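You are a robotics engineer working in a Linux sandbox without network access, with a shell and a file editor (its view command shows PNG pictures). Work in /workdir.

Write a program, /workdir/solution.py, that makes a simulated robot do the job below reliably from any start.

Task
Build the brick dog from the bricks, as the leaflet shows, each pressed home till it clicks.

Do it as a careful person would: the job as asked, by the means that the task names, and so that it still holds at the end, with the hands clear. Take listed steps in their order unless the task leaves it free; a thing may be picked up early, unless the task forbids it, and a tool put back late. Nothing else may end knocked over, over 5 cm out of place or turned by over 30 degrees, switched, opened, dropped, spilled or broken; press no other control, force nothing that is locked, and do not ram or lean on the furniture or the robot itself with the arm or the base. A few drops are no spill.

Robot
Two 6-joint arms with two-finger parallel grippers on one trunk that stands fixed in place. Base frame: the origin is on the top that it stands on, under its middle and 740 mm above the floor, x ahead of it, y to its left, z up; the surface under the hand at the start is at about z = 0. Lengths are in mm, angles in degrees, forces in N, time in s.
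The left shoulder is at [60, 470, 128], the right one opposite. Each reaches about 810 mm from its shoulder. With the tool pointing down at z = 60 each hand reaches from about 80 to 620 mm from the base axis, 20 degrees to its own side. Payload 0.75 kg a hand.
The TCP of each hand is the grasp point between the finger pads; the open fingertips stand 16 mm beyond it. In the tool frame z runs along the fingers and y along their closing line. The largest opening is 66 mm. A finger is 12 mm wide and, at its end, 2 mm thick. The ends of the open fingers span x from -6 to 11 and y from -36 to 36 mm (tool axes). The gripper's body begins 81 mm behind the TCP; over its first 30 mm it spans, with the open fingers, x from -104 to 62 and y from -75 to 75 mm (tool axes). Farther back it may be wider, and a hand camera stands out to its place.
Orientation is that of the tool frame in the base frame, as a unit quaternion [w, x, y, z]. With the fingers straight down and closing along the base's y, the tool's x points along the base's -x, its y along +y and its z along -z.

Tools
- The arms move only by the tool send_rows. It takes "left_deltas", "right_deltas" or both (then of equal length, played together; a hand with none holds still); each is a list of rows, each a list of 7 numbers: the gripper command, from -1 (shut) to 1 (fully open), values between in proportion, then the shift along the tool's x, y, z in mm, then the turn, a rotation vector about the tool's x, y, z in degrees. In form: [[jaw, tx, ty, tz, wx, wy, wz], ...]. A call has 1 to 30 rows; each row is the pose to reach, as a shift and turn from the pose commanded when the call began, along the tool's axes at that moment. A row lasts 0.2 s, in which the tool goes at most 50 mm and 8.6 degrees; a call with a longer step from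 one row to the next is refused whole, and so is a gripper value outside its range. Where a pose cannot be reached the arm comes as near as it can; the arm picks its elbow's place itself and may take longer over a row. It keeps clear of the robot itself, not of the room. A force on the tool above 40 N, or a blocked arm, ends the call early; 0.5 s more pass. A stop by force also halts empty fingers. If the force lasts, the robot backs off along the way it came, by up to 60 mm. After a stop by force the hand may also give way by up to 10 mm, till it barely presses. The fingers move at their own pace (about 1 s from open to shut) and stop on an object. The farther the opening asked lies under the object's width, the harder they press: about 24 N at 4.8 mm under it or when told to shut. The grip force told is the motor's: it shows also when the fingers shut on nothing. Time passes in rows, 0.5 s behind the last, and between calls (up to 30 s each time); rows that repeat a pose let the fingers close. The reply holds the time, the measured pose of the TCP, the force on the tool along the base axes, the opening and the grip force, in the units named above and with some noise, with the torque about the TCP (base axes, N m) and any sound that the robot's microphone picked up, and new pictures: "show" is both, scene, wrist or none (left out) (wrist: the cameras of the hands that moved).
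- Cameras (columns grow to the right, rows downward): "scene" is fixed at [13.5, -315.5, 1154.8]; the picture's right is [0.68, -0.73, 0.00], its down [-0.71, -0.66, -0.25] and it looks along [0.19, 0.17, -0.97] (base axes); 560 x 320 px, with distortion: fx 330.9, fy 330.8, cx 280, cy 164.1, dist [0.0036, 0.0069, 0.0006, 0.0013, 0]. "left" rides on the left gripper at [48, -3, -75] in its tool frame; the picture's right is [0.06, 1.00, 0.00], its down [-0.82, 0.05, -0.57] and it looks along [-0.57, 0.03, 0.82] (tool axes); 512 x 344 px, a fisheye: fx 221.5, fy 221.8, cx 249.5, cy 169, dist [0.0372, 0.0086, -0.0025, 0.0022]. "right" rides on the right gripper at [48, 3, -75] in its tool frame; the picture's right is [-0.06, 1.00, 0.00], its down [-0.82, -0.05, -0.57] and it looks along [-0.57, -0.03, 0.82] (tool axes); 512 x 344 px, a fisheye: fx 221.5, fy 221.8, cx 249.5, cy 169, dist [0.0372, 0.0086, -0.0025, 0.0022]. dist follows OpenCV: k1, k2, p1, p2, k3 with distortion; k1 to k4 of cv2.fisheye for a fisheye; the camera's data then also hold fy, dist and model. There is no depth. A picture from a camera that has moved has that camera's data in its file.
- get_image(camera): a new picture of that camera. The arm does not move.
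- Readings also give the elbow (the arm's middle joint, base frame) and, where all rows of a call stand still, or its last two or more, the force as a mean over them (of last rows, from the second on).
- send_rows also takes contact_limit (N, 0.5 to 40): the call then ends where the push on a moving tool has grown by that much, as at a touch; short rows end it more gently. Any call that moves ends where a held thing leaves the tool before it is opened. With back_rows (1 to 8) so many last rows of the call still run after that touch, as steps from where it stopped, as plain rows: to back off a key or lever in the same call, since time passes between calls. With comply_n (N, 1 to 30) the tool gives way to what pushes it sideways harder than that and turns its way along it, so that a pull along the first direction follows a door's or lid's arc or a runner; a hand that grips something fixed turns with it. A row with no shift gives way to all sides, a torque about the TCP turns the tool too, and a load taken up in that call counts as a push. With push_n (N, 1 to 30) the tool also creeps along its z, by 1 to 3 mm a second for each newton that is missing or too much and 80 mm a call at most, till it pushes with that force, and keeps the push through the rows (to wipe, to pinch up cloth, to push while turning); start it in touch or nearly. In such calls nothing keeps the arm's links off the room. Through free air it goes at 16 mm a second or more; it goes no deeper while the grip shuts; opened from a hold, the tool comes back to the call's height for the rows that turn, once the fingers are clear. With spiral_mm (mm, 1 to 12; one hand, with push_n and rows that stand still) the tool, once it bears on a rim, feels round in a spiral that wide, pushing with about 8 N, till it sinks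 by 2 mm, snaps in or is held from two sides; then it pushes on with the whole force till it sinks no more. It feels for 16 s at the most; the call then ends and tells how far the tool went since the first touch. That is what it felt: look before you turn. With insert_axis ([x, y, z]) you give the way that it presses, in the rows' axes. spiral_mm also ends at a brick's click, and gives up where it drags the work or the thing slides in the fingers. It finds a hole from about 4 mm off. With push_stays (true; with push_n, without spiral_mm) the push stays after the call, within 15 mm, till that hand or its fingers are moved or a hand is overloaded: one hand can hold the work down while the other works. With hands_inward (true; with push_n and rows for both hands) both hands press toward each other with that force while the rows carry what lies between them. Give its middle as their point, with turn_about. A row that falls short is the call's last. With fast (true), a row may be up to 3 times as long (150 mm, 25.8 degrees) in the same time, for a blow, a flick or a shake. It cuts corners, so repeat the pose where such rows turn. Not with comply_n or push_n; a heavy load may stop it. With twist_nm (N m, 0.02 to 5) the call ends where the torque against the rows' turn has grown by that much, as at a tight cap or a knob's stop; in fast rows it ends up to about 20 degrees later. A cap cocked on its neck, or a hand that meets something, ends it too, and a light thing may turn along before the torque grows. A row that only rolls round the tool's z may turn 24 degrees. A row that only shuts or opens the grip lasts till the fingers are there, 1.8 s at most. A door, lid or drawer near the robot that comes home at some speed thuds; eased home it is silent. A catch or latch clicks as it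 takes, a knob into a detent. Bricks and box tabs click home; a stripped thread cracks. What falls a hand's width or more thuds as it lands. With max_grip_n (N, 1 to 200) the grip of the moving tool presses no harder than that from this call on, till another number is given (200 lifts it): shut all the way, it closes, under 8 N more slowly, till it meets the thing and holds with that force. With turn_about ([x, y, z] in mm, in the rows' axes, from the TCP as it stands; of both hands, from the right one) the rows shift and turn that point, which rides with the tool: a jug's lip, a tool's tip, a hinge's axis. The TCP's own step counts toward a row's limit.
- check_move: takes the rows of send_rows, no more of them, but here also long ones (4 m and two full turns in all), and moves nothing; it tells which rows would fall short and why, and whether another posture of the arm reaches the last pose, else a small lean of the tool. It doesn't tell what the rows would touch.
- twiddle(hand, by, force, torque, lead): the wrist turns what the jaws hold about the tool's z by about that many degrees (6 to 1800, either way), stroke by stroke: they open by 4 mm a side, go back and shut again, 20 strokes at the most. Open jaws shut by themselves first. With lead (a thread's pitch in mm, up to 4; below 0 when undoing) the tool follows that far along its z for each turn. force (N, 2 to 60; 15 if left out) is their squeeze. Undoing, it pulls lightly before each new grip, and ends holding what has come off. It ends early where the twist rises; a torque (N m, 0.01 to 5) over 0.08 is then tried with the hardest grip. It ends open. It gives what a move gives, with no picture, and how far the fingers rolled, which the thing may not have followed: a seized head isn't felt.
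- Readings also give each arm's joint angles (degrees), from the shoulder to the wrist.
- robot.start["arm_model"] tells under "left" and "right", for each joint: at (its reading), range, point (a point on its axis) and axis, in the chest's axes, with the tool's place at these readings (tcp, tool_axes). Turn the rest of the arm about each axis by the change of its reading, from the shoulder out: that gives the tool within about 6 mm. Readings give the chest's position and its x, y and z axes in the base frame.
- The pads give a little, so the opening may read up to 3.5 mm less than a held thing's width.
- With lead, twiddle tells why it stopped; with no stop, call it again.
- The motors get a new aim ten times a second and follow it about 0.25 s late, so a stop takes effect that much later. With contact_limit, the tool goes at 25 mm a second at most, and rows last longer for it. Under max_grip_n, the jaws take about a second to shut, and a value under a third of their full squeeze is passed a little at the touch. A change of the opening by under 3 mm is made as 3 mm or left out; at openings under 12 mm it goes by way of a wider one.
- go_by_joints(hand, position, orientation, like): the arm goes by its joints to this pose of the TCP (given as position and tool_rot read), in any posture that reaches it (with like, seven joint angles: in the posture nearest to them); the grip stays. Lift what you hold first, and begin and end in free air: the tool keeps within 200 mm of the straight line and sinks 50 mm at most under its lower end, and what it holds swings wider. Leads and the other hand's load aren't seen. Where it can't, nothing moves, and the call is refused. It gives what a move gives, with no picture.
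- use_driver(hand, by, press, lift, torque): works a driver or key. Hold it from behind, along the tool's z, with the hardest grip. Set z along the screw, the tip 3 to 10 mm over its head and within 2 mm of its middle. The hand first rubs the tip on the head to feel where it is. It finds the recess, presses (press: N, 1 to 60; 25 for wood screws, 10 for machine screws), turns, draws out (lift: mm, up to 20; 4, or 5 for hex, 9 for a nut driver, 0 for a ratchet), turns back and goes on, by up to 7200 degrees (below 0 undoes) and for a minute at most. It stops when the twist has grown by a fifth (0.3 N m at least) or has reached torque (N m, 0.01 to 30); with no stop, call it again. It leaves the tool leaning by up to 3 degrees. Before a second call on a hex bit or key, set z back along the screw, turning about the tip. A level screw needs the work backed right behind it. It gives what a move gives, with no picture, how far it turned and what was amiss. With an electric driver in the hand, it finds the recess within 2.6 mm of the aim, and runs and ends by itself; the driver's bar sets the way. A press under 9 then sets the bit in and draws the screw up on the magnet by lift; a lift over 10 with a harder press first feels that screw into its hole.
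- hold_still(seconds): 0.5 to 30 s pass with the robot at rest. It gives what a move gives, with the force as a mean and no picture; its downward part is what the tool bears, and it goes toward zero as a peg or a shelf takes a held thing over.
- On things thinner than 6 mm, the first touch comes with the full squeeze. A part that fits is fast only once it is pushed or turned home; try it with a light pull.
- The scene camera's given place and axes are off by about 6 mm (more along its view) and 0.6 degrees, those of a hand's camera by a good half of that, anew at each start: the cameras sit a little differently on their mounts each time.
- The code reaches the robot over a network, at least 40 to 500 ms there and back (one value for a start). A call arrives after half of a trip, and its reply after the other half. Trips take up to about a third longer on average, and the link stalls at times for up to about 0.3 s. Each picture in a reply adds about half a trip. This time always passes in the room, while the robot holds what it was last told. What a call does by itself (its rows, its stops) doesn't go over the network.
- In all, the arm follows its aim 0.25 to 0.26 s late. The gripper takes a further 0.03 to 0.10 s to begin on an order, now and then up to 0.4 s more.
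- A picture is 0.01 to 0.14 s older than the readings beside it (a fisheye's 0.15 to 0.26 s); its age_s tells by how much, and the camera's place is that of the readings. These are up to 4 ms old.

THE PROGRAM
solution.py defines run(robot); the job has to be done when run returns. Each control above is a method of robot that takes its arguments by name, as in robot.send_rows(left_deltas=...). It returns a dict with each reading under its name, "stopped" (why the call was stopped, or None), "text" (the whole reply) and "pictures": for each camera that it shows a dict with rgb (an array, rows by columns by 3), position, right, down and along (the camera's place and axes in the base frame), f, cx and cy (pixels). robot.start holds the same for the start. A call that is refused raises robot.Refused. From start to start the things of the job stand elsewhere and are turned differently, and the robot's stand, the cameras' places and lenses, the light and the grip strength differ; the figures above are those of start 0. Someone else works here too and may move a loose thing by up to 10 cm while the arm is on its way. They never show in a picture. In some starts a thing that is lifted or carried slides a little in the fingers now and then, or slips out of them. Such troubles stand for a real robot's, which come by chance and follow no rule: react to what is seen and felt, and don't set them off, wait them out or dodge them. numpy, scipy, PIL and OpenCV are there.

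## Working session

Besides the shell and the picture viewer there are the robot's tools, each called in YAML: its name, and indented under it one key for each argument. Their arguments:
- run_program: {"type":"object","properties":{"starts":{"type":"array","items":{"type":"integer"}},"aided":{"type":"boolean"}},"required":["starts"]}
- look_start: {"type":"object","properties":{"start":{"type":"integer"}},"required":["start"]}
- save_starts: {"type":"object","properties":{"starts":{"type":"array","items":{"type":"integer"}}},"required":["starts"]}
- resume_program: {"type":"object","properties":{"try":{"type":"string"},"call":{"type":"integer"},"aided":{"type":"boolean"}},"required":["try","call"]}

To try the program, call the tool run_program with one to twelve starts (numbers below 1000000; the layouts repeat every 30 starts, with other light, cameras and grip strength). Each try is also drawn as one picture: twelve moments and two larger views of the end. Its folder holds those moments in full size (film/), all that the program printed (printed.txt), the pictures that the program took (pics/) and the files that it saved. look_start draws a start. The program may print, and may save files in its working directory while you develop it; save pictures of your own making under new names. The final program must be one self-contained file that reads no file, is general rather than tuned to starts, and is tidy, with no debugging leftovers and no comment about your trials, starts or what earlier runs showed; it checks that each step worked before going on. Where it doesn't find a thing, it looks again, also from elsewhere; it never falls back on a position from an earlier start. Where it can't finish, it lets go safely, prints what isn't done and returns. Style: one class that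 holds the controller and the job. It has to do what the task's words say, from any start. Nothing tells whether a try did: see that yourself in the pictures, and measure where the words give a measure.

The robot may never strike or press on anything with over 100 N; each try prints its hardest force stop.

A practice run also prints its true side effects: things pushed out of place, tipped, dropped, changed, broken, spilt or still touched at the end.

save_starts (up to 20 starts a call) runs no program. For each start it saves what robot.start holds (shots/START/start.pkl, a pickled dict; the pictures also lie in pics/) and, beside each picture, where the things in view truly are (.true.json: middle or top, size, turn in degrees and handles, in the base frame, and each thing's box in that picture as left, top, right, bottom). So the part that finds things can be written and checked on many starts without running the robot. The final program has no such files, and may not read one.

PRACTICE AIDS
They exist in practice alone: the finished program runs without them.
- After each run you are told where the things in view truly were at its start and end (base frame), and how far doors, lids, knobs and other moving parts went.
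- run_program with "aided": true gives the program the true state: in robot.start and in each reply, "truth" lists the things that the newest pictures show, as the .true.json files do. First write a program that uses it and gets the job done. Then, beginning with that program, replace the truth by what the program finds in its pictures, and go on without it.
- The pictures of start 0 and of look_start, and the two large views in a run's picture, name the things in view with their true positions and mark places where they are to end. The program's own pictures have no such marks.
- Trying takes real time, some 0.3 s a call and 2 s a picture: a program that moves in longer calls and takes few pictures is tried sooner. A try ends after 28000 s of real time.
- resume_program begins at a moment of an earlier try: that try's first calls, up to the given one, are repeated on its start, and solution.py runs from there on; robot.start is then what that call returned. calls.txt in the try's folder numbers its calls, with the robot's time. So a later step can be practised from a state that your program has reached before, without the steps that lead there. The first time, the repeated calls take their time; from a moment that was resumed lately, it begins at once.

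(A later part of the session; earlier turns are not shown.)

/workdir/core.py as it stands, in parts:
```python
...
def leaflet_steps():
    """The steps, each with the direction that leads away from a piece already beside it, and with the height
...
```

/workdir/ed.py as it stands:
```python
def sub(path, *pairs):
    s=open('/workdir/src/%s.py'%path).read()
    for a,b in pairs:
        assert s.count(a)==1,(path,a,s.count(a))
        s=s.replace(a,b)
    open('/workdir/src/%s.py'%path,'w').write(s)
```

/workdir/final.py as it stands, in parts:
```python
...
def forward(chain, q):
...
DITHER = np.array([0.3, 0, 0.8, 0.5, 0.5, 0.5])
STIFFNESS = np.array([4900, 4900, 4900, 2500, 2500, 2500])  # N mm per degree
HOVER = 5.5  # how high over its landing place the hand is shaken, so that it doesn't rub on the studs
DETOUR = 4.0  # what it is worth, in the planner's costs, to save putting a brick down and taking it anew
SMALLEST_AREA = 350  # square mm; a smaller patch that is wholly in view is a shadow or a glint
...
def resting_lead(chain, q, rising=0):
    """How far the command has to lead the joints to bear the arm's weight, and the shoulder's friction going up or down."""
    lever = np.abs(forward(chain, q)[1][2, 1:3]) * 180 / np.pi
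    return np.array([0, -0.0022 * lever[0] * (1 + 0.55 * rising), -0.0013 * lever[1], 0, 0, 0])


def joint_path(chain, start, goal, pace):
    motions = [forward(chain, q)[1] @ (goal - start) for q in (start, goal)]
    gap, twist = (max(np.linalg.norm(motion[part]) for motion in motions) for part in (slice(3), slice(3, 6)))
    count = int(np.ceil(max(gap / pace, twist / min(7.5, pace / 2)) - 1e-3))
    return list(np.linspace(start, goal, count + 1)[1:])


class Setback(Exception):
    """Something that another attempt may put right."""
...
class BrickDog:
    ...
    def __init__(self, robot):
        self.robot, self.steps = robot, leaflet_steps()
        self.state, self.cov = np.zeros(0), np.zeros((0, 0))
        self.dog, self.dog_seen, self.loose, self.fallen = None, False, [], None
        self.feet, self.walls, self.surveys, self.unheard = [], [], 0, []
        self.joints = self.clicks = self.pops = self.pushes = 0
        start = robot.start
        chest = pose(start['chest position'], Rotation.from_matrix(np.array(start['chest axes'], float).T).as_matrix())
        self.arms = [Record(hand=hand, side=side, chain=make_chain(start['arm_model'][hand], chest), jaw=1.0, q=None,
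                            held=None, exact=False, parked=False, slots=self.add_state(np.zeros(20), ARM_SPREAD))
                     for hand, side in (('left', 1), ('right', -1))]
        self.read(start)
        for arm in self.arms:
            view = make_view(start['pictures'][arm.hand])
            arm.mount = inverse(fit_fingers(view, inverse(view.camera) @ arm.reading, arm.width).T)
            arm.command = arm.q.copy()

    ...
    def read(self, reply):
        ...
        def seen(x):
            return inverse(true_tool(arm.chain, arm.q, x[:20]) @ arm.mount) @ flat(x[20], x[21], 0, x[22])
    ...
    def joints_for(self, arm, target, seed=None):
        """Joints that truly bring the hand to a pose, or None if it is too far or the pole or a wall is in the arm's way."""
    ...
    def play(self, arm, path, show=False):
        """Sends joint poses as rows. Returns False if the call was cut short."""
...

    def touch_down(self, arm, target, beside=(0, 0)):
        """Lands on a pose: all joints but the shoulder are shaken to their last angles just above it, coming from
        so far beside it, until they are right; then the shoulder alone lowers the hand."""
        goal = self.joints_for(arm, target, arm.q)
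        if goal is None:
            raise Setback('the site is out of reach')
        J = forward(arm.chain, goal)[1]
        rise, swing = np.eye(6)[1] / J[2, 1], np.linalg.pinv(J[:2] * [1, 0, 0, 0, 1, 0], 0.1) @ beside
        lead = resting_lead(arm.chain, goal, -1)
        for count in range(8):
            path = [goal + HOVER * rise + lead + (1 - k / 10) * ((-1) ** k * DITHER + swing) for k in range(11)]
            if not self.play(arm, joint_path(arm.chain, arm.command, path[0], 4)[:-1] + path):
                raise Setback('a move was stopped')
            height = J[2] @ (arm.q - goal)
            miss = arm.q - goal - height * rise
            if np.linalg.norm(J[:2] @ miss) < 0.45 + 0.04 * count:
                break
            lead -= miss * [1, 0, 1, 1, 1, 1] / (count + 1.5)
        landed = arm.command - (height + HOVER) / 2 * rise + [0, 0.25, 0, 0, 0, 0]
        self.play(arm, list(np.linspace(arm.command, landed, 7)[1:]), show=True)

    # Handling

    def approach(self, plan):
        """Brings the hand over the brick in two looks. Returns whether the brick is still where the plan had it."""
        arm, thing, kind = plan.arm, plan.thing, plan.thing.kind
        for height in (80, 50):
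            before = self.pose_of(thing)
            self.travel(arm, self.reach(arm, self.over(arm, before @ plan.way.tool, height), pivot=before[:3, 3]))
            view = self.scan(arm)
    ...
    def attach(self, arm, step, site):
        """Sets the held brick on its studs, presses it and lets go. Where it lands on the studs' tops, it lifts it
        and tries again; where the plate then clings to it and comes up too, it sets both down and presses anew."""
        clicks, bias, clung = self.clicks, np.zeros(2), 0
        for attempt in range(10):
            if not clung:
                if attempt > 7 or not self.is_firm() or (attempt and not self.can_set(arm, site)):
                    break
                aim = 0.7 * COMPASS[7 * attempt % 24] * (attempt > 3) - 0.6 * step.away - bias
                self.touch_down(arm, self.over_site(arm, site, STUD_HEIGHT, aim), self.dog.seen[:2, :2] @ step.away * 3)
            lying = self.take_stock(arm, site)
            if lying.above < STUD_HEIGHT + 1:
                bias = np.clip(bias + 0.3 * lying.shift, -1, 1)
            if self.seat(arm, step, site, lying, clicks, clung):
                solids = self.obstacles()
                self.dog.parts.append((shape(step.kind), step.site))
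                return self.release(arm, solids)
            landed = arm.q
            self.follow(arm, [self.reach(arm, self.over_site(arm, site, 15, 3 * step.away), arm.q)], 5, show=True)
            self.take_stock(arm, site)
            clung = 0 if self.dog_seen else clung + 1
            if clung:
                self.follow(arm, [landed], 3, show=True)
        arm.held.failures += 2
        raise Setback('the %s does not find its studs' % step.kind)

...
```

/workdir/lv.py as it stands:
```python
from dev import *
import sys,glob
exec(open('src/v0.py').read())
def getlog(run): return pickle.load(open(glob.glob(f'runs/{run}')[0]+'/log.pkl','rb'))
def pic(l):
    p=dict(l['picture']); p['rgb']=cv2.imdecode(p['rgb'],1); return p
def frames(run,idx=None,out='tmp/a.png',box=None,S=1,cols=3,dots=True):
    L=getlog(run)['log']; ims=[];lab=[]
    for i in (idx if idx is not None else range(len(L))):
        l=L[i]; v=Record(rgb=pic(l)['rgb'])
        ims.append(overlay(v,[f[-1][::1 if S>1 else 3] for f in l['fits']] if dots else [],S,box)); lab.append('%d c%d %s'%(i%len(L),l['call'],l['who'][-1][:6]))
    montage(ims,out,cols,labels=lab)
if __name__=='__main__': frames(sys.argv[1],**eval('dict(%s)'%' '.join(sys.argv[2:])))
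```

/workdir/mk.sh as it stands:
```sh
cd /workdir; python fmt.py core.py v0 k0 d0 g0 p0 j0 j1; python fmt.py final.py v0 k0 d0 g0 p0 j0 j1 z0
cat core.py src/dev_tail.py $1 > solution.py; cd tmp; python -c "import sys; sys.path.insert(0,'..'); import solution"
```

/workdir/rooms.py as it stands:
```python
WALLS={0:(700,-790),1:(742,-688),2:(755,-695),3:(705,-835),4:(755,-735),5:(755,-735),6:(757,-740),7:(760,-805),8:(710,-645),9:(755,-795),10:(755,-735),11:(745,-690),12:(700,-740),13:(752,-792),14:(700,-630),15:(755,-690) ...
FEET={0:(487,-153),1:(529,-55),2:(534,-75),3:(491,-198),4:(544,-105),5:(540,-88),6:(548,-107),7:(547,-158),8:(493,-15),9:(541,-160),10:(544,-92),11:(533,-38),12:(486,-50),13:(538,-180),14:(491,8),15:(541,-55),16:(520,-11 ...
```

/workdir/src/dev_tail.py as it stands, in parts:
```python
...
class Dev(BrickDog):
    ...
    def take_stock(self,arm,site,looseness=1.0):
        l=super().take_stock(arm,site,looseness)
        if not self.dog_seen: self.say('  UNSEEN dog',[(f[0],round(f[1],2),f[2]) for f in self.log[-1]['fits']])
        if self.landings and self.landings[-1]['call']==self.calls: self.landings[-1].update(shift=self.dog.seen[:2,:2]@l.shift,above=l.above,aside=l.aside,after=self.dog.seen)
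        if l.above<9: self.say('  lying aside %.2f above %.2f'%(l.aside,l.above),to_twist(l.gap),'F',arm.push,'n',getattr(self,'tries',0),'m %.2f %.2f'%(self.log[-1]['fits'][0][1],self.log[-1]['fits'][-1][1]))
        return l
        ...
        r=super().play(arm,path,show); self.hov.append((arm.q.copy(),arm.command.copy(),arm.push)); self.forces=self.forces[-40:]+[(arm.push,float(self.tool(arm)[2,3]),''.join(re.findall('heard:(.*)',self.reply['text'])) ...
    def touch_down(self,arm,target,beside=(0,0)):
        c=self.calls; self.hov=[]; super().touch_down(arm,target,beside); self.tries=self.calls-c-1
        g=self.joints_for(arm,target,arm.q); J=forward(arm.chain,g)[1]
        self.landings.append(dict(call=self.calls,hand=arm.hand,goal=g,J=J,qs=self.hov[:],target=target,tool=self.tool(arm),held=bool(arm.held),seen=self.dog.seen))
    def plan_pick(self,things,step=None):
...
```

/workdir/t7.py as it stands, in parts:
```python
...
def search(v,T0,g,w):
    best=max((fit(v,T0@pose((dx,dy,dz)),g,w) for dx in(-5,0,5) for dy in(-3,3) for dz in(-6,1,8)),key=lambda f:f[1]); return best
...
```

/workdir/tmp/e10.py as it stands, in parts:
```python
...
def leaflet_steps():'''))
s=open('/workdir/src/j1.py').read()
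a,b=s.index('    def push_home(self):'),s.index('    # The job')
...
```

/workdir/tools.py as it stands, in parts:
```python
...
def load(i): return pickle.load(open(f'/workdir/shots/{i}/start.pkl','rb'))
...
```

```bash
cd /workdir && sed -n 330,482p src/j0.py; cat t52.py; python t52.py 050 | cut -c1-220
```

```text
        """Joints that truly bring the hand to a pose, or None if it is too far or the pole or a wall is in the arm's way."""
        errors = self.state[arm.slots]
        target = inverse(from_twist(errors[14:])) @ target @ inverse(from_twist(errors[8:14]))
        span = apply(target, -WRIST * UP) - arm.chain.shoulder
        links = arm.chain.shoulder[:2] + np.linspace(0, 1, 25)[:, None] * span[:2]
        if np.linalg.norm(span) > STRETCH or np.linalg.norm(links, axis=1).min() < POLE + 48:
            return None
        bent = solve_joints(arm.chain, target, seed)
        if bent is None:
            return None
        q = bent - errors[:6]
        q += bent - bend(arm.chain, q, errors)
        within = (q > arm.chain.limits[:, 0] + 2.5).all() and (q < arm.chain.limits[:, 1] - 2.5).all()
        return q if within and self.elbow_room(arm, q) > 0 else None

    def over(self, arm, tool, height):
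        """A pose so far above another. Near the arm's base it also lies farther out along the fingers' pads,
        as far as the walls leave room."""
        out, along = (tool[:3, 3] - arm.chain.shoulder) * [1, 1, 0], unit(np.cross(tool[:3, 1], UP))
        for slant in (0.7, 0.35, 0, -0.35) if np.linalg.norm(out) < 175 else ():
            rise = UP + slant * np.sign(along @ out) * along
            if clearance([TABLE] + self.walls, pose(80 * rise) @ tool, hand_points(OPENING)) > 0:
                return pose(height * rise) @ tool
        return raised(tool, height)

    def allowed(self, arm, target, heights=(0,)):
        """Near its own base, asks whether the arm may go to a pose and so far above it, with a little to spare."""
        inward = (arm.chain.shoulder - target[:3, 3]) * [1, 1, 0]
        for height in heights if np.linalg.norm(inward) < 215 else ():
            q = self.joints_for(arm, pose(3 * unit(inward)) @ self.over(arm, target, height))
            if q is None:
                return False
            row = to_twist(inverse(forward(arm.chain, arm.command)[0]) @ forward(arm.chain, q)[0])
            reply = self.listen(self.robot.check_move(**{arm.hand + '_deltas': [[arm.jaw, *row.tolist()]]}))
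            if 'no clear posture' in reply['text']:
                return False
        return True

    def reach(self, arm, target, seed=None, pivot=None):
        """Joints for the target, leaning about the pivot as far as the arm's length or its elbow makes it necessary."""
        pivot = target[:3, 3] if pivot is None else pivot
        outward = unit((pivot - arm.chain.shoulder) * [1, 1, 0])
        for lean in sorted(range(45, -25, -3), key=abs):
            q = self.joints_for(arm, turned_about(target, pivot, turn(*np.cross(outward, UP) * lean)), seed)
            if q is not None:
                return q
        raise Setback('a pose is out of reach')

    # Moving

    def play(self, arm, path, show=False):
        """Sends joint poses as rows. Returns False if the call was cut short."""
        for first in range(0, len(path), MOST_ROWS):
            part = path[first:first + MOST_ROWS]
            back = inverse(forward(arm.chain, arm.command)[0])
            rows = [[arm.jaw, *to_twist(back @ forward(arm.chain, q)[0]).tolist()] for q in part]
            pictures = 'wrist' if show and first + MOST_ROWS >= len(path) else 'none'
            reply = self.robot.send_rows(**{arm.hand + '_deltas': rows}, show=pictures)
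            self.read(reply)
            arm.command, arm.parked = part[-1].copy(), False
            if reply['stopped'] or 'out of reach' in reply['text']:
                arm.command, arm.exact = arm.q.copy(), False
                if arm.held and 'left the tool' in reply['text']:
                    self.lose(arm)
                    raise Setback('the brick has slipped out of the fingers')
                return False
        return True

    def synchronise(self, arm):
        """After a stop the commanded pose is known only roughly; a move by joints sets it anew."""
        q = arm.q + resting_lead(arm.chain, arm.q)
        T = forward(arm.chain, q)[0]
        x, y, z, w = Rotation.from_matrix(T[:3, :3]).as_quat().tolist()
        self.read(self.robot.go_by_joints(hand=arm.hand, position=T[:3, 3].tolist(), orientation=[w, x, y, z],
                                          like=np.insert(q, 2, 0).tolist()))
        arm.command, arm.exact = q, True

    def has_strayed(self, arm, q):
        """Near its force limit the robot may take the measured pose for its command, and doesn't always say so."""
        gap = pose_gap(forward(arm.chain, q)[0], arm.reading)
        strayed = np.linalg.norm(gap[:3]) > 20 or np.linalg.norm(gap[3:]) > 3.5
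        if strayed:
            arm.command, arm.exact = arm.q + resting_lead(arm.chain, arm.q), False
        return strayed

    def follow(self, arm, waypoints, pace=35.0, show=False):
        path = [arm.command]
        for last, q in zip([arm.q] + waypoints, waypoints):
            path += joint_path(arm.chain, path[-1], q + resting_lead(arm.chain, q, np.sign(last[1] - q[1])), pace)
        arm.lead = resting_lead(arm.chain, waypoints[-1], -1)
        if not self.play(arm, path[1:] + path[-1:], show):
            raise Setback('a move was stopped')
        if arm.exact and self.has_strayed(arm, waypoints[-1]):
            raise Setback('the arm is not where it was sent')

    def load_points(self, arm):
        points = hand_points(max(arm.width, (arm.jaw + 1) * OPENING / 2))
        return np.vstack([points, apply(arm.grip, brick_points(arm.held.kind))]) if arm.held else points

    def via(self, arm, q, height, nearest=0, farthest=999, ahead=-999):
        """The pose of q, raised to a height, drawn ahead of the pole and to a distance from the shoulder, if that can be."""
        T = self.tool(arm, q)
        point = np.maximum(T[:3, 3], (ahead, -999, height))
        out = (point - arm.chain.shoulder) * [1, 1, 0]
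        point += unit(out) * (np.clip(np.linalg.norm(out), nearest, farthest) - np.linalg.norm(out))
        try:
            return self.reach(arm, pose(point, T[:3, :3]), q)
        except Setback:
            return q

    def route(self, arm, goal):
        """The lowest way to the goal with room to spare, so that whatever slips falls only a little."""
        def room(q):
            return np.r_[rooms(solids, self.tool(arm, q), points), self.elbow_room(arm, q) + 10]

        def shortfalls(waypoints, wanted):
            path = [q for a, b in zip(waypoints, waypoints[1:]) for q in joint_path(arm.chain, a, b, 25)] + waypoints[-1:]
            least = np.min([room(q) for q in path], 0)
            return (wanted - least).max(), (np.minimum(wanted, 3) - least).max()
        solids, points, best = self.obstacles(), self.load_points(arm), None
        at_ends = [np.minimum(room(q) - 2, 20) for q in (arm.q, goal)]
        on_high = np.minimum(np.min([room(self.via(arm, q, 200)) for q in (arm.q, goal)], 0) - 2, 20)
        for height in (65, 90, 120, 150, 180, 210, 240):
            up, back = ([q] + [self.via(arm, q, h) for h in (height / 2 + 10, height)] for q in (arm.q, goal))
            ends = shortfalls(up, at_ends[0]), shortfalls(back, at_ends[1])
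            for bounds in ((200,), (230, 420), (230, 520, 170), (280, 320)):
                across = [up[-1]] + [self.via(arm, q, height, *bounds) for q in (arm.q, goal)] + [back[-1]]
                short, danger = np.max([*ends, shortfalls(across, on_high)], 0)
                if best is None or short + 3 * max(danger, 0) < best.cost - 1:
                    best = Record(cost=short + 3 * max(danger, 0), danger=danger, waypoints=up[1:] + across[1:3] + back[::-1])
                if best.cost <= 1:
                    return best.waypoints
        if best.danger > 5:
            raise Setback('there is no free way')
        return best.waypoints

    def travel(self, arm, goal, show=True):
        for other in self.arms:
            if other is not arm:
                self.park(other)
        self.go(arm, goal, show)

    def go(self, arm, goal, show=False):
        self.follow(arm, self.route(arm, goal), 28.0 if arm.held else 40.0, show and arm.exact)
        if not arm.exact:
            self.synchronise(arm)
            self.follow(arm, [goal], show=show)

    def park(self, arm):
        if not arm.parked:
            self.go(arm, self.reach(arm, down(280, 450 * arm.side, 230, 0)))
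            arm.parked = True

import pickle,glob,sys,numpy as np
np.set_printoptions(suppress=True,precision=1,linewidth=200)
ALL={}
for r in sorted(glob.glob('runs/%s_*'%sys.argv[1])):
    E=pickle.load(open(r+'/exp.pkl','rb')); s=r[9:]+' '
    for name in sorted({e['name'] for e in E}):
        e=[x for x in E if x['name']==name]; ALL.setdefault(name,[]).extend(e)
        s+='| %s gap %.1f mv %.1f n %.1f '%(name,np.mean([x['gap'] for x in e]),np.mean([x['moved'] for x in e]),np.mean([x['n'] for x in e]))
    print(s)
for name,e in ALL.items():
    g,c,a,n=(np.array([x[k] for x in e]) for k in('gap','cross','above','n')); d=np.hypot(g,c)
    print(name,len(e),'gap %.2f±%.2f cross %.2f±%.2f above %.1f±%.1f n %.1f  aside med %.2f  <0.8: %.2f  moved %.1f hover %.1f'%(g.mean(),g.std(),c.mean(),c.std(),a.mean(),a.std(),n.mean(),np.median(d),(d<.8).mean(),np.mean([x['moved'] for x in e]),np.mean([x['hs'][-1] for x in e])))
start114 | A gap 0.1 mv -1.6 n 4.9 | B gap 0.1 mv -1.8 n 3.4 | E gap 0.1 mv -2.1 n 3.1 | F gap 0.1 mv -2.4 n 2.0 | G gap 0.1 mv -2.3 n 3.1 
start124 | A gap 1.2 mv -1.9 n 4.0 | B gap 0.5 mv -1.9 n 3.6 | E gap 0.4 mv -1.9 n 3.4 | F gap 0.3 mv -1.8 n 3.1 | G gap 0.2 mv -1.8 n 2.7 
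start125 | A gap 0.1 mv -1.7 n 4.6 | B gap 0.7 mv -2.4 n 3.4 | E gap 0.4 mv -2.5 n 3.9 | F gap 0.2 mv -2.4 n 2.7 | G gap 0.1 mv -2.1 n 2.9 
start92 | A gap 0.5 mv -1.5 n 3.5 | B gap 1.4 mv -2.3 n 4.0 | E gap 0.9 mv -2.5 n 2.0 | F gap 0.7 mv -2.1 n 3.0 | G gap 0.7 mv -0.9 n 3.0 
start96 | A gap -0.1 mv -1.6 n 3.3 | B gap -0.0 mv -1.7 n 2.6 | E gap -0.1 mv -1.4 n 2.9 | F gap 0.1 mv -2.0 n 1.9 | G gap 0.1 mv -1.9 n 2.3 
start98 | A gap 0.0 mv -1.4 n 4.1 | B gap 0.0 mv -1.2 n 4.4 | E gap -0.3 mv -1.4 n 4.0 | F gap -0.2 mv -1.2 n 4.0 | G gap -0.1 mv -1.4 n 2.6 
A 37 gap 0.27±0.55 cross 0.03±0.70 above 5.1±1.1 n 4.1  aside med 0.58  <0.8: 0.70  moved -1.6 hover 2.6
B 36 gap 0.30±0.73 cross 0.27±0.98 above 4.7±0.6 n 3.5  aside med 0.43  <0.8: 0.69  moved -1.8 hover 4.4
E 36 gap 0.09±0.44 cross -0.03±0.45 above 4.5±0.4 n 3.4  aside med 0.39  <0.8: 0.83  moved -1.9 hover 4.3
F 36 gap 0.11±0.25 cross 0.04±0.60 above 4.5±0.5 n 2.8  aside med 0.40  <0.8: 0.86  moved -1.9 hover 4.7
G 36 gap 0.10±0.23 cross -0.09±0.64 above 4.4±0.5 n 2.7  aside med 0.39  <0.8: 0.92  moved -1.9 hover 4.5
```

```bash
cd /workdir && cat > t53.py <<'E'
import pickle,glob,sys,numpy as np
np.set_printoptions(suppress=True,precision=1,linewidth=200)
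for r in sorted(glob.glob('runs/050_*')):
    E=pickle.load(open(r+'/exp.pkl','rb'))
    print(r)
    for e in E:
        if e['name']=='G': print('  ',np.round(e['hs'],1),e['low'],np.round(e['trim']*10),'gap %.1f cross %.1f mv %.1f'%(e['gap'],e['cross'],e['moved']))
E
python t53.py; cat src/p0.py; grep -n "STUD_HEIGHT *[=,].*=" src/*.py | head -3
```

```text
runs/050_start114
   [5.7 3.8 4.9 4.4] [1.2 4.2 0.5 5. ] [ 0.  0.  0.  0. -2.  0.] gap -0.0 cross 1.0 mv -2.4
   [2.2] [0.9 2. ] [ 0. -1. -0.  0. -2.  0.] gap 0.1 cross 0.4 mv -2.1
   [6.5 5.4 5.3] [0.3 1.4] [ 0. -0.  1.  0. -3.  0.] gap 0.2 cross 0.3 mv -2.6
   [5.  2.4 2.  2. ] [-0.  -2.1] [-0. -2.  1. -0. -2. -1.] gap 0.2 cross -0.3 mv -1.4
   [5.  4.1 4.7 5.5] [1.3 2.4 0.5 4.3] [-0. -2.  1. -0. -2. -1.] gap 0.0 cross 0.1 mv -2.7
   [2.2 4.3 3.7 4.6] [1.9 1.2 0.1 5.1] [-0. -2. -0.  0. -1. -1.] gap 0.1 cross -0.2 mv -1.8
   [6.6 7.2] [1.1 2.8 0.5 3.2] [ 0. -1. -0.  0. -1. -1.] gap 0.0 cross 0.0 mv -2.7
runs/050_start124
   [0.4 2.7] [ 3.4  0.8 -0.2  2.3] [ 2. -6. -0. -0. -1.  2.] gap 0.7 cross -0.1 mv -1.2
   [4.9 3.6 4.3 4.8 5.1] [ 2.5  1.9 -0.7  2.8] [ 2. -4. -2. -0.  0.  2.] gap -0.1 cross -0.2 mv -3.1
   [4.6] [ 2.9  2.7 -0.8  1.6] [ 2. -4. -1. -0. -0.  2.] gap 0.2 cross -0.3 mv -1.2
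   [4.7 4.9 4.9] [ 2.8  2.1 -0.7  3. ] [ 2. -4. -1.  0.  0.  2.] gap -0.0 cross -0.3 mv -1.9
   [4.8 4.1 3.9 4.4 4.7] [ 1.6 -1.3 -0.8  2.1] [ 2. -3. -2. -0.  1.  2.] gap 0.3 cross 0.1 mv -2.2
   [5.2 4.8] [ 2.1  2.2 -0.7  1.1] [ 1. -3. -2.  0.  2.  0.] gap 0.0 cross 0.3 mv -2.3
   [4.9] [2.  2.8 0.  0.8] [ 1. -3. -1.  0.  1.  0.] gap 0.3 cross -0.5 mv -0.8
runs/050_start125
   [2.9] [0.3 0.4] [-0. -2.  1. -0. -0.  0.] gap 0.1 cross 0.4 mv -2.5
   [6.4 5.  4.8 4.1 4.5] [2.2 3.6 0.1 5. ] [-0. -1.  1. -0. -0.  1.] gap 0.1 cross -0.8 mv -2.3
   [3.8 3.9 3.3] [ 0.5 -0.6] [-1. -3.  2. -0. -1.  0.] gap -0.0 cross -0.2 mv -1.6
   [6.2 5.2] [ 0.4 -0.5] [-1. -2.  2. -1. -1. -1.] gap 0.3 cross 0.4 mv -1.7
   [4.7 4.7] [0.4 1.1] [-1. -2.  2. -1. -1. -2.] gap -0.1 cross 0.9 mv -2.3
   [6.7] [0.5 2.7] [-1. -1.  2. -1. -2. -1.] gap 0.5 cross -0.0 mv -1.8
   [3.2 5.3 4.5 4.3 3.3 1.9] [0.9 0.6] [-1. -3.  2. -1. -2. -0.] gap 0.1 cross -0.2 mv -2.4
runs/050_start92
   [0.  3.4 0.2] [-0.9 -5.6] [-0. -2.  0.  1. -1.  1.] gap 0.7 cross -2.9 mv -0.9
runs/050_start96
   [4.4 4.1 4.3] [-0.5  0.5] [-1. -1. -1. -0.  0. -0.] gap -0.1 cross 0.6 mv -1.3
   [2.4 1.4 2.2] [ 2.   0.1  1.7  4.1 -0.5  0.5] [-1. -5.  0.  0. -1. -1.] gap 0.3 cross -0.1 mv -1.8
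   [8.9] [-0.3 -0.3] [-2. -3.  0.  1. -0. -1.] gap 0.3 cross -0.7 mv -3.1
   [3.3 3.  2.8] [ 1.7 -0.6  0.9  0.9] [-2. -5.  0.  1.  1. -1.] gap 0.1 cross -0.7 mv -1.4
   [8.3 7.9] [0.3 1.9] [-2. -2.  0.  1.  1. -1.] gap 0.1 cross -0.6 mv -2.0
   [2.1 1.9] [1.9 2.  1.5 2.  0.2 2.7] [-2. -5.  1.  2.  1. -1.] gap -0.2 cross 0.2 mv -2.0
   [7.8 7.3] [-0.5 -0.6] [-2. -3.  1.  2.  1. -1.] gap 0.4 cross -0.7 mv -1.9
runs/050_start98
   [1.7] [1.1 2.3 0.4 6.2] [ 0. -4. -0.  0.  1. -1.] gap 0.2 cross 0.1 mv -2.1
   [4.  3.3 4.4 4.4 4.9 5.1 5.1 5.2] [0.5 0. ] [-0. -3. -3. -1.  1.  2.] gap -0.3 cross -0.2 mv -1.5
   [5.4] [1.8 1.3 0.5 2.3] [-0. -3. -2. -1.  1.  1.] gap -0.2 cross 0.2 mv -0.9
   [4.8 4.7 5.3 6.4] [ 1.5  3.6 -0.3  1.7] [ 1. -4. -1. -0.  1.  2.] gap -0.3 cross 0.4 mv -1.2
   [4.8] [ 2.1  0.7 -0.8  3. ] [ 1. -4. -1. -0.  1.  1.] gap -0.2 cross 0.2 mv -1.3
   [5.6 5.8] [0.7 1.2] [ 1. -3. -1. -0.  0.  1.] gap -0.0 cross 0.8 mv -1.3
   [5.5] [ 1.7  2.2 -0.4  5. ] [ 1. -3. -1. -1.  0.  2.] gap -0.0 cross -0.6 mv -1.5

# The leaflet

LEAFLET = (  # piece; its middle in studs from the plate's middle, toward the nose and to the side; its level in plates; its turn
    ('white 2x4', -4, 0, 1, 90), ('white 2x4', 2, 0, 1, 90), ('red round', 5, 0, 1, 0),
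    ('orange 2x2', -4, 0, 4, 0), ('orange 2x2', 2, 0, 4, 0),
    ('white 2x8', -1, 0, 7, 0),
    ('orange 2x3', 1.5, 0, 10, 0), ('black 2x3', -1.5, 0, 10, 0), ('orange 2x2', -4, 0, 10, 0),
    ('blue plate', 1.5, 0, 13, 0), ('orange slope', -4, 0, 13, 0),
    ('white 2x4', 2, 0, 14, 0), ('white 1x2', -4.5, 0, 16, 0),
    ('orange 2x4', 1, 0, 17, 90), ('black round', 3, 0, 17, 0),
    ('orange 2x2', 1, 0, 20, 0),
    ('black slope', 1, -2, 20, -90), ('black slope', 1, 2, 20, 90),
)

def overlap(step, other):
    """How far the pieces of two steps overlap when seen from above; zero where they just touch."""
    span = sum(np.abs(s.site[:2, :2]) @ shape(s.kind).half for s in (step, other))
    return (span - np.abs(step.site - other.site)[:2, 3]).min()

def tops_of(steps):
    """The steps whose pieces have no other over them: the head first, then the latest."""
    tops = [step for k, step in enumerate(steps) if all(overlap(step, later) < 1 for later in steps[k + 1:])]
    return sorted(tops[::-1], key=lambda step: not step.on_neck)

def leaflet_steps():
    """The steps, each with the direction that leads away from a piece already beside it, and with the height
    over its seat to which the piece must have sunk to be let go without a click."""
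    steps = []
    for number, (kind, x, y, level, yaw) in enumerate(LEAFLET):
        step = Record(number=number, kind=kind, site=flat(x * PITCH, y * PITCH, level * PLATE, yaw), away=np.zeros(2),
                      on_neck=x == 1 and y == 0, overhangs=y != 0, relays=0, is_on=False)
        step.sunk = 1.0 if step.overhangs else 3.2 if len(shape(kind).studs) > 4 else 2.0
        for other in steps:
            offset = step.site[:3, 3] - other.site[:3, 3]
            if offset[2] == 0 and overlap(step, other) > -1:
                step.away = unit(offset[:2])
        steps.append(step)
    return steps

def lying_of(kind, site, gap):
    """How a piece lies that is off its site by gap: at worst aside, and on average shifted and above."""
    studs = shape(kind).studs * [1, 1, 0]
    moved = apply(gap, studs) - studs
    return Record(aside=np.linalg.norm(moved[:, :2], axis=1).max(), shift=site[:2, :2] @ moved[:, :2].mean(0),
                  above=moved[:, 2].mean(), gap=gap)

def is_engaged(lying, doubt=0.0):
    """The deeper a piece has sunk, the surer it is that its studs are in."""
    return lying.aside < doubt + np.interp(lying.above, (2.3, 3.3, 4.0, 4.6, 5.2), (2.5, 1.0, 0.5, 0.4, 0))

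def pushing_poses(step):
    """Poses with the fingertips on two rows of studs, and their opening. An ear alone would lever the head off,
    so there the second finger bears on the far side of the head."""
    x, y, z = shape(step.kind).studs.mean(0) + UP * STUD_HEIGHT
    x, turned, opening = (x - PITCH, 90, 2 * PITCH - 2) if step.overhangs else (x, 0, PITCH - 2)
    return [step.site @ down(x, y, z, turned + yaw) @ pose(rotation=turn(y=pitch)) @ pose(-TIP)
            for pitch in (0, 8, -8, 16, -16, 24, -24) for yaw in (0, 180)], opening
src/v0.py:14:STUD_HEIGHT, STUD_RADIUS, STUD_BORE, SLOPE_LIP, WALL = 4.3, 4.7, 2.9, 6.7, 2.6
```

```bash
cd /workdir && cat > e3.py <<'E'
from ed import sub
s=open('src/j1.py').read()
a=s.index('    def touch_down('); b=s.index('    # Handling')
new='''    def hover(self, arm, goal, aside, dither):
        """Shakes the joints to their angles for a pose just over the goal and aside from it, and learns what lead
        they need for that. Returns the hand's height over the goal."""
        J = forward(arm.chain, goal)[1]
        rise, novice = np.eye(6)[1] / J[2, 1], not arm.trim.any()
        wanted = goal + aside + HOVER * rise
        for count in range(8):
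            path = [wanted + resting_lead(arm.chain, goal, -1) + arm.trim + (-1) ** k * (1 - k / 10) * dither for k in range(11)]
            if not self.play(arm, joint_path(arm.chain, arm.command, path[0], 4)[:-1] + path):
                raise Setback('a move was stopped')
            arm.trim = np.clip(arm.trim + (wanted - arm.q) / (count + (1.5 if novice else 3)), -1.2, 1.2)
            height = J[2] @ (arm.q - goal - aside)
            if np.linalg.norm(J[:2] @ (arm.q - goal - aside - height * rise)) < 0.45 + 0.04 * count:
                break
        return height

    def touch_down(self, arm, target, away=np.zeros(2)):
        """Lands on a pose from just over it, by the shoulder alone so that the other joints stay stuck where they are.
        Beside another piece, one wrist joint holds the hand away from it as long as it is shaken."""
        goal = self.joints_for(arm, target, arm.q)
        if goal is None:
            raise Setback('the site is out of reach')
        J = forward(arm.chain, goal)[1]
        rise, along, aside = np.eye(6)[1] / J[2, 1], away @ J[:2], np.zeros(6)
        if away.any():
            joint = max((3, 4), key=lambda joint: abs(along[joint]))
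            aside[joint] = STANDOFF / along[joint]
        dithers = [DITHER * [a, 1, 1, b, c, 1] for a, b, c in product((1, -1), repeat=3)]
        height = self.hover(arm, goal, aside, min(dithers, key=lambda dither: abs(along @ dither)))
        path = list(np.linspace(arm.command, arm.command - aside - 0.2 * np.sign(aside), 6 if away.any() else 1))
        drop = (height + HOVER + 1) / 2 * rise - [0, 0.25, 0, 0, 0, 0]
        for _ in range(3):
            moved = self.play(arm, path[1:] + list(np.linspace(path[-1], path[-1] - drop, 6)[1:]))
            height = J[2] @ (arm.q - goal)
            if not moved or height < 1 or arm.push > 15:
                break
            path, drop = [arm.command], (height + 0.5) * rise

'''
open('src/j1.py','w').write(s[:a]+new+s[b:])
sub('j1',("- 0.6 * step.away - bias","- step.away - bias"),("self.dog.seen[:2, :2] @ step.away * 3)","self.dog.seen[:2, :2] @ step.away)"))
sub('j0',("HOVER = 5.5  # how high over its landing place the hand is shaken, so that it doesn't rub on the studs\n",
"HOVER, STANDOFF = 4.8, 6.5  # how high over its landing place, and how far from a neighbour, a brick is shaken\n"),
("held=None, exact=False, parked=False, slots=","held=None, exact=False, parked=False, trim=np.zeros(6), slots="))
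sub('dev_tail',("""    def touch_down(self,arm,target,beside=(0,0)):
        c=self.calls; self.hov=[]; super().touch_down(arm,target,beside); self.tries=self.calls-c-1""",
"""    def hover(self,arm,*a):
        c=self.calls; h=super().hover(arm,*a); self.tries=self.calls-c; self.hh=h; self.c2=self.calls; return h
    def touch_down(self,arm,target,away=np.zeros(2)):
        if not hasattr(arm,'trim'): arm.trim=np.zeros(6)
        self.hov=[]; super().touch_down(arm,target,away); self.drops=self.calls-self.c2"""),
("self.landings[-1]['call']==self.calls","self.landings[-1]['call']==self.calls-1"),
("seen=self.dog.seen))","seen=self.dog.seen,away=bool(away.any()),n=self.tries,hh=self.hh,drops=self.drops,trim=arm.trim.copy(),end=J[:3]@(arm.q-g)))"))
E
python e3.py && sh mk.sh && grep -n "trim" final.py && cat t50.py t51.py && sed -n 1,60p mock.py
```

```text
1080:                            held=None, exact=False, parked=False, trim=np.zeros(6), slots=self.add_state(np.zeros(20), ARM_SPREAD))
1832:        rise, novice = np.eye(6)[1] / J[2, 1], not arm.trim.any()
1835:            path = [wanted + resting_lead(arm.chain, goal, -1) + arm.trim + (-1) ** k * (1 - k / 10) * dither for k in range(11)]
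1838:            arm.trim = np.clip(arm.trim + (wanted - arm.q) / (count + (1.5 if novice else 3)), -1.2, 1.2)
from lv import *
import core, re
np.set_printoptions(suppress=True,precision=2,linewidth=200)
steps=core.leaflet_steps(); rows=[]
for r in sorted(glob.glob('runs/04[238]_*'))+sorted(glob.glob('runs/04[9]_*'))+sorted(glob.glob('runs/05*')):
    if len(sys.argv)>1 and not re.search(sys.argv[1],r): continue
    try: D=getlog(r[5:])
    except Exception as e: continue
    parts={l['call']:l['dog'][1] for l in D['log'] if l['dog']}
    out={}
    for l in D['landings']:
        if not l['held'] or 'after' not in l: continue
        n=parts[l['call']]-1
        if n>17: continue
        st=steps[n]; J,g=l['J'],l['goal']; R=l['seen'][:3,:3]
        p=np.r_[st.site[:3,3],1]; mv=R.T@((l['after']-l['seen'])@p)[:3]
        a=np.r_[st.away,0] if st.away.any() else np.array([1.,0,0]); Ja=a@R.T@J[:3]
        q0=l['qs'][0][0]-g; q0[1]=0
        rows.append((r[5:],n,bool(st.away.any()),mv@a,abs(Ja@core.DITHER),Ja@q0,len(l['qs'])-1,l['aside'],(R[:2,:2].T@l['shift'])@a[:2],l['hand'],q0[2],(l['qs'][-1][1]-l['qs'][0][1])[2]))
pickle.dump(rows,open('tmp/rows.pkl','wb'))
import collections
for n in range(18):
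    R=[r for r in rows if r[1]==n]; runs=len({r[0] for r in R}); A=np.array([r[3:9] for r in R],float)
    c=collections.Counter(r[0] for r in R)
    print(n,steps[n].kind,steps[n].away,'landings/run %.2f max %d'%(len(R)/runs,max(c.values())),'moved med %.2f, <-1.5: %.2f'%(np.median(A[:,0]),(A[:,0]<-1.5).mean()),'shakes %.1f'%A[:,3].mean(),'aside med %.2f'%np.median(A[:,4]))
A=np.array([r[3:9] for r in rows if r[2] and 'start124' not in r[0]],float)
for lo,hi in ((0,2),(2,4),(4,5.5),(5.5,7),(7,12)):
    for l2,h2 in ((-9,-1),(-1,1),(1,9)):
        m=(A[:,1]>=lo)&(A[:,1]<hi)&(A[:,2]>=l2)&(A[:,2]<h2)
        if m.any(): print('amp',lo,hi,'first miss',l2,h2,m.sum(),'moved mean %.2f'%A[m,0].mean(),'aside %.2f'%np.median(A[m,4]))
for run in sorted({r[0] for r in rows}):
    print(run,*['%s %.2f±%.2f (%d) |'%(h,np.mean(v),np.std(v),len(v)) for h in('left','right') for v in [[r[11] for r in rows if r[0]==run and r[9]==h]] if v])
from lv import *
import core, re, collections
np.set_printoptions(suppress=True,precision=1,linewidth=220)
steps=core.leaflet_steps()
for r in sorted(glob.glob('runs/04[2389]_*'))+sorted(glob.glob('runs/05*')):
    if len(sys.argv)>2 and not re.search(sys.argv[2],r): continue
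    try: D=getlog(r[5:])
    except Exception as e: continue
    parts={l['call']:l['dog'][1] for l in D['log'] if l['dog']}
    G=collections.defaultdict(list)
    for l in D['landings']:
        if l['held'] and 'after' in l: G[parts[l['call']]-1].append(l)
    for n,ls in G.items():
        if len(ls)>=int(sys.argv[1]) and 'start124' not in r:
            print(r[5:],n,steps[n].kind,ls[0]['hand'],ls[0]['call'],ls[0]['goal'].round(0))
            for l in ls[:12]:
                R=l['seen'][:3,:3]; p=np.r_[steps[n].site[:3,3],1]; mv=R.T@((l['after']-l['seen'])@p)[:3]; J,g=l['J'],l['goal']
                print('    n',len(l['qs'])-1,'shift',R[:2,:2].T@l['shift'],'aside %.1f above %.1f'%(l['aside'],l['above']),'moved',mv,'hover miss',(R.T@J[:3]@(l['qs'][-2][0]-g)),'landed',(R.T@J[:3]@(l['qs'][-1][0]-g)),'roll %.1f'%(l['qs'][-1][0]-g)[5])
"""kinematic mock: planner logic only"""
from dev import *
from core import *
from rooms import *
import sys,traceback
from multiprocessing import Pool
class Refused(Exception): pass
class Mock(BrickDog):
    def __init__(self,i,seed):
        self.out=[]; self.rng=np.random.default_rng(seed*100+i); self.seed=seed; self.calls=0; self.worst=(99,''); self.asks=0; self.puts=0
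        super().__init__(Record(start=load(i),Refused=Refused))
        for k,c,y in truth(i):
            if k=='base': self.dog=self.new_thing('base',flat(c[0],c[1],0,y))
            else: self.add(k,flat(c[0],c[1],0,y))
        x,y=FEET[i%30]; self.feet=[(x,y-213,y+213)]; self.walls=wall_solids(*WALLS[i%30])
        for need in [s.kind for s in self.steps]:
            if sum(t.kind==need for t in self.loose)<sum(s.kind==need for s in self.steps):
                t=self.add(need,flat(300,-100,0,0)); self.shove(t,260,18)
        if seed:
            for t in self.rng.choice(len(self.loose),4): self.shove(self.loose[t],100,5)
            if seed>1: self.shove(self.dog,100,5)
        for a in self.arms: self.state[a.slots]=self.rng.normal(0,ARM_SPREAD*.6); a.exact=True
        self.dog_seen=True
    def add(self,k,P):
        t=self.new_thing(k,P); t.known=True; t.detail=1; self.loose.append(t); return t
    def shove(self,t,r,gap):
        P=self.place_of(t)
        for _ in range(300):
            Q=pose((*self.rng.uniform(-r,r,2)*.75,0))@P@flat(0,0,0,self.rng.uniform(-30,30))
            S=[b for o in self.loose+[self.dog] if o is not t for b in self.solids_of(o)]+self.fixtures()[1:]
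            d=min(np.linalg.norm((Q[:3,3]-a.chain.shoulder)[:2]) for a in self.arms)
            if distances(S,apply(Q,brick_points(t.kind))).min()>gap and Q[0,3]>60 and 122<d<(560 if t is self.dog else 620): self.set_place(t,Q); return
    def say(self,*a): self.out.append(' '.join(map(str,a)))
    def report(self,t): self.say('SETBACK',len(self.dog.parts)-1,t)
    def play(self,arm,path,show=False):
        self.calls+=1; who=[f.name for f in traceback.extract_stack()[-4:-1]]
        if 'go' in who:
            S,P=self.obstacles(),self.load_points(arm)
            c=min(distances(S,apply(self.tool(arm,q-resting_lead(arm.chain,q)),P)).min() for q in path)
            if c<self.worst[0]: self.worst=(round(float(c),1),len(self.dog.parts)-1)
        e=min(self.elbow_room(arm,q) for q in path)
        if e<-8: self.say('ELBOW',who[-2:],round(e))
        m=min(self.spare(arm,q) for q in path)
        if m<-3: self.say('BODY',who[-2:],round(m))
        arm.command=path[-1].copy(); arm.parked=False
        arm.q=arm.command-resting_lead(arm.chain,arm.command,-1)
        arm.reading=forward(arm.chain,arm.q)[0]
        if arm.jaw>-.99: arm.width=(arm.jaw+1)*33
        elif not arm.held: arm.width=self.way.width-1
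        return True
    def plan_pick(self,things,step=None):
        p=super().plan_pick(things,step); self.way=p.way; return p
    def spare(self,arm,q):
        T=forward(arm.chain,q)[0]; inward=(arm.chain.shoulder-T[:3,3])*[1,1,0]; r=np.linalg.norm(inward); u=inward/r
        if r>215: return 99
        off=np.degrees(np.arcsin(min(1,abs(T[:3,1]@u)))); pitch=np.degrees(np.arcsin(T[:3,2]@u))
        tab=np.array([[[200,160,120,112,108],[200,160,140,128,124],[205,168,160,148,140],[215,185,175,165,160]],[[170,124,124,124,128],[175,140,136,136,140],[185,156,148,144,144],[200,170,165,160,160]],[[160,120,124,124,120],[165,132,132,132,132],[175,140,140,140,140],[190,160,160,160,160]]],float)
        from scipy.interpolate import interpn
        return r-interpn(([12,60,95],[0,25,45,90],[-24,0,16,32,48]),tab,np.clip([T[2,3],off,pitch],[12,0,-24],[95,90,48]))[0]
    def allowed(self,arm,T,heights=(0,)):
```

```bash
cd /workdir && export OMP_NUM_THREADS=1 OPENBLAS_NUM_THREADS=1 && cat > t54.py <<'E'
from lv import *
import core
np.set_printoptions(suppress=True,precision=1,linewidth=220)
steps=core.leaflet_steps(); out=[]
for r in sorted(glob.glob('runs/048_*')):
    D=getlog(r[5:]); parts={l['call']:l['dog'][1] for l in D['log'] if l['dog']}
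    for l in D['landings']:
        if l['held'] and 'after' in l and steps[parts[l['call']]-1].away.any():
            J=l['J']; along=(l['seen'][:2,:2]@steps[parts[l['call']]-1].away)@J[:2]; j=max((3,4),key=lambda j:abs(along[j]))
            out.append((j,6.5/along[j],J[2,j]*6.5/along[j]))
print(J); out=np.array(out); print(np.percentile(out,[0,5,50,95,100],axis=0))
E
python t54.py; sed -n 60,120p mock.py
```

```text
[[ -9.6   0.2  -1.   -3.2  -1.    0. ]
 [ -3.5  -0.4   2.9  -1.1   3.2   0. ]
 [ -0.  -10.2  -6.2  -0.2  -1.   -0. ]
 [  0.    0.9   0.9  -0.3   0.9  -0.1]
 [  0.    0.3   0.3   0.9   0.3   0.3]
 [ -1.    0.   -0.   -0.1   0.1   1. ]]
[[ 3.  -3.  -2.3]
 [ 3.  -2.6 -1.1]
 [ 4.  -2.  -0.1]
 [ 4.   2.5  0.8]
 [ 4.   2.8  2.2]]
    def allowed(self,arm,T,heights=(0,)):
        inward=(arm.chain.shoulder-T[:3,3])*[1,1,0]
        for h in heights if np.linalg.norm(inward)<215 else ():
            self.asks+=1; q=self.joints_for(arm,pose(3*unit(inward))@self.over(arm,T,h))
            if q is None or self.spare(arm,q)<0: return False
        return True
    def look(self,arm): return None
    def synchronise(self,arm): arm.exact=True
    def scan(self,arm):
        for t in self.loose: t.fresh=True
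        self.dog_seen=True
    def sight(self,*a): return True
    def spot_dog(self,*a): self.dog.seen=self.place_of(self.dog); return True
    def check_grip(self,arm,view):
        if self.seed and self.rng.random()<.1: arm.grip=turned_about(arm.grip,TIP-3*UP,turn(y=self.rng.normal(0,3)))
    def touch_down(self,arm,target,beside=None):
        goal=self.joints_for(arm,target,arm.q)
        if goal is None: raise Setback('the site is out of reach')
        self.play(arm,[goal+resting_lead(arm.chain,goal,-1)])
    def press(self,arm,above,first,most,gently=False):
        if most>30 or self.rng.random()<.6:
            if most<30 or self.rng.random()<.7: self.joints+=1; self.clicks+=1
            if gently and self.rng.random()<.5: self.joints-=1; self.pops+=1
        else: self.play(arm,[arm.command+[0,.0,0,0,0,0]])
        return 28
    def standing(self,arm,step): self.spot_dog(); return Record(aside=0,above=0,gap=UPRIGHT)
    def take_stock(self,arm,site,looseness=1):
        l=super().take_stock(arm,site); l.above=min(l.above,.5); l.aside=0; return l
    def put_down(self,arm,step): self.puts+=1; super().put_down(arm,step)
    def hunt(self): f=self.fallen; self.fallen=None; self.say('HUNT',f.kind); self.add(f.kind,flat(*f.point,0))
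    def find_dog(self,arms=None): self.dog_seen=True
    def work(self):
        try: self.build(); self.clear_away()
        except Exception as e: self.say('FAILED',traceback.format_exc()[-600:] if not isinstance(e,Defeat) else e)
def one(a):
    t=time.process_time(); J=Mock(*a); J.work(); o=[]
    for l in J.out:
        if o and o[-1][0]==l: o[-1][1]+=1
        else: o.append([l,1])
    return '%s puts %d asks %d worst %s cpu %.0f %s'%(a,J.puts,J.asks,J.worst,time.process_time()-t,'; '.join('%s x%d'%tuple(x) for x in o)[-700:])
if __name__=='__main__':
    for o in Pool(2).imap(one,[(i,s) for s in eval(sys.argv[2]) for i in eval(sys.argv[1])]): print(o.replace('\n',' ')[:230],flush=True)
```

```bash
cd /workdir && export OMP_NUM_THREADS=1 OPENBLAS_NUM_THREADS=1 && cat > e3.py <<'E'
from ed import sub
sub('dev_tail',("self.landings[-1]['call']==self.calls-1","self.landings[-1]['call']==self.calls"),("dict(call=self.calls,hand=arm.hand,goal=g","dict(call=self.calls+1,hand=arm.hand,goal=g"))
E
python e3.py && sh mk.sh && cat > t55.py <<'E'
from lv import *
import core, re, collections
np.set_printoptions(suppress=True,precision=2,linewidth=200)
steps=core.leaflet_steps(); rows=[]
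for r in sorted(glob.glob('runs/0*')):
    if not re.search(sys.argv[1],r): continue
    try: D=getlog(r[5:])
    except Exception as e: continue
    parts={l['call']:l['dog'][1] for l in D['log'] if l['dog']}
    mine=[]
    for l in D['landings']:
        if not l['held'] or 'after' not in l: continue
        n=parts[l['call']]-1
        if n>17: continue
        st=steps[n]; R=l['seen'][:3,:3]; p=np.r_[st.site[:3,3],1]; mv=R.T@((l['after']-l['seen'])@p)[:3]
        mine.append((n,st.away.any(),np.linalg.norm(mv[:2]),l.get('n',len(l['qs'])-1),l['aside'],l['above'],l.get('drops',1),l.get('hh',0)))
    A=np.array(mine,float); rows+=mine
    print(r[5:],'landings',len(A),'max/step',max(collections.Counter(A[:,0]).values()),'shakes %.1f aside %.2f drops %.1f hover %.1f'%(A[:,3].mean(),np.median(A[:,4]),A[:,6].mean(),A[:,7].mean()),'calls',D['log'][-1]['call'],'trims',*[np.round([l['trim'] for l in D['landings'] if l['hand']==h][-1],1) for h in('left','right') if any(l['hand']==h and 'trim' in l for l in D['landings'])])
A=np.array(rows,float)
for w in (0,1):
    B=A[A[:,1]==w]; print('away' if w else 'free',len(B),'moved %.2f shakes %.1f aside med %.2f <0.8 %.2f  above med %.1f >5.3: %.2f drops %.1f'%(B[:,2].mean(),B[:,3].mean(),np.median(B[:,4]),(B[:,4]<.8).mean(),np.median(B[:,5]),(B[:,5]>5.3).mean(),B[:,6].mean()))
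print('per step',np.bincount(A[:,0].astype(int)))
E
python t55.py 048; python mock.py "range(4)" "[1]"
```

```text
048_start114 landings 40 max/step 12 shakes 3.5 aside 1.07 drops 1.0 hover 0.0 calls 696 trims
048_start115 landings 22 max/step 2 shakes 2.9 aside 0.54 drops 1.0 hover 0.0 calls 530 trims
048_start116 landings 28 max/step 3 shakes 3.2 aside 0.73 drops 1.0 hover 0.0 calls 624 trims
048_start117 landings 27 max/step 4 shakes 3.3 aside 0.60 drops 1.0 hover 0.0 calls 627 trims
048_start118 landings 26 max/step 3 shakes 3.8 aside 0.68 drops 1.0 hover 0.0 calls 572 trims
048_start119 landings 30 max/step 7 shakes 3.1 aside 0.61 drops 1.0 hover 0.0 calls 614 trims
048_start120 landings 24 max/step 5 shakes 3.1 aside 0.57 drops 1.0 hover 0.0 calls 639 trims
048_start121 landings 33 max/step 5 shakes 3.1 aside 0.67 drops 1.0 hover 0.0 calls 603 trims
048_start122 landings 2 max/step 2 shakes 3.0 aside 0.60 drops 1.0 hover 0.0 calls 265 trims
048_start123 landings 26 max/step 7 shakes 3.2 aside 0.62 drops 1.0 hover 0.0 calls 699 trims
048_start124 landings 48 max/step 27 shakes 4.7 aside 2.80 drops 1.0 hover 0.0 calls 1154 trims
048_start125 landings 55 max/step 9 shakes 4.0 aside 0.91 drops 1.0 hover 0.0 calls 853 trims
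free 233 moved 0.37 shakes 3.1 aside med 0.62 <0.8 0.61  above med 4.8 >5.3: 0.34 drops 1.0
away 128 moved 2.72 shakes 4.3 aside med 1.05 <0.8 0.39  above med 5.2 >5.3: 0.48 drops 1.0
per step [25 18 15 21 25 18 15 12 17 18 14 21 18 15 63 10 19 17]
(0, 1) puts 3 asks 44 worst (7.3, 17) cpu 30 
(1, 1) puts 1 asks 24 worst (5.0, 7) cpu 29 
(2, 1) puts 5 asks 20 worst (4.9, 14) cpu 37 
(3, 1) puts 3 asks 150 worst (6.6, 15) cpu 28 
```

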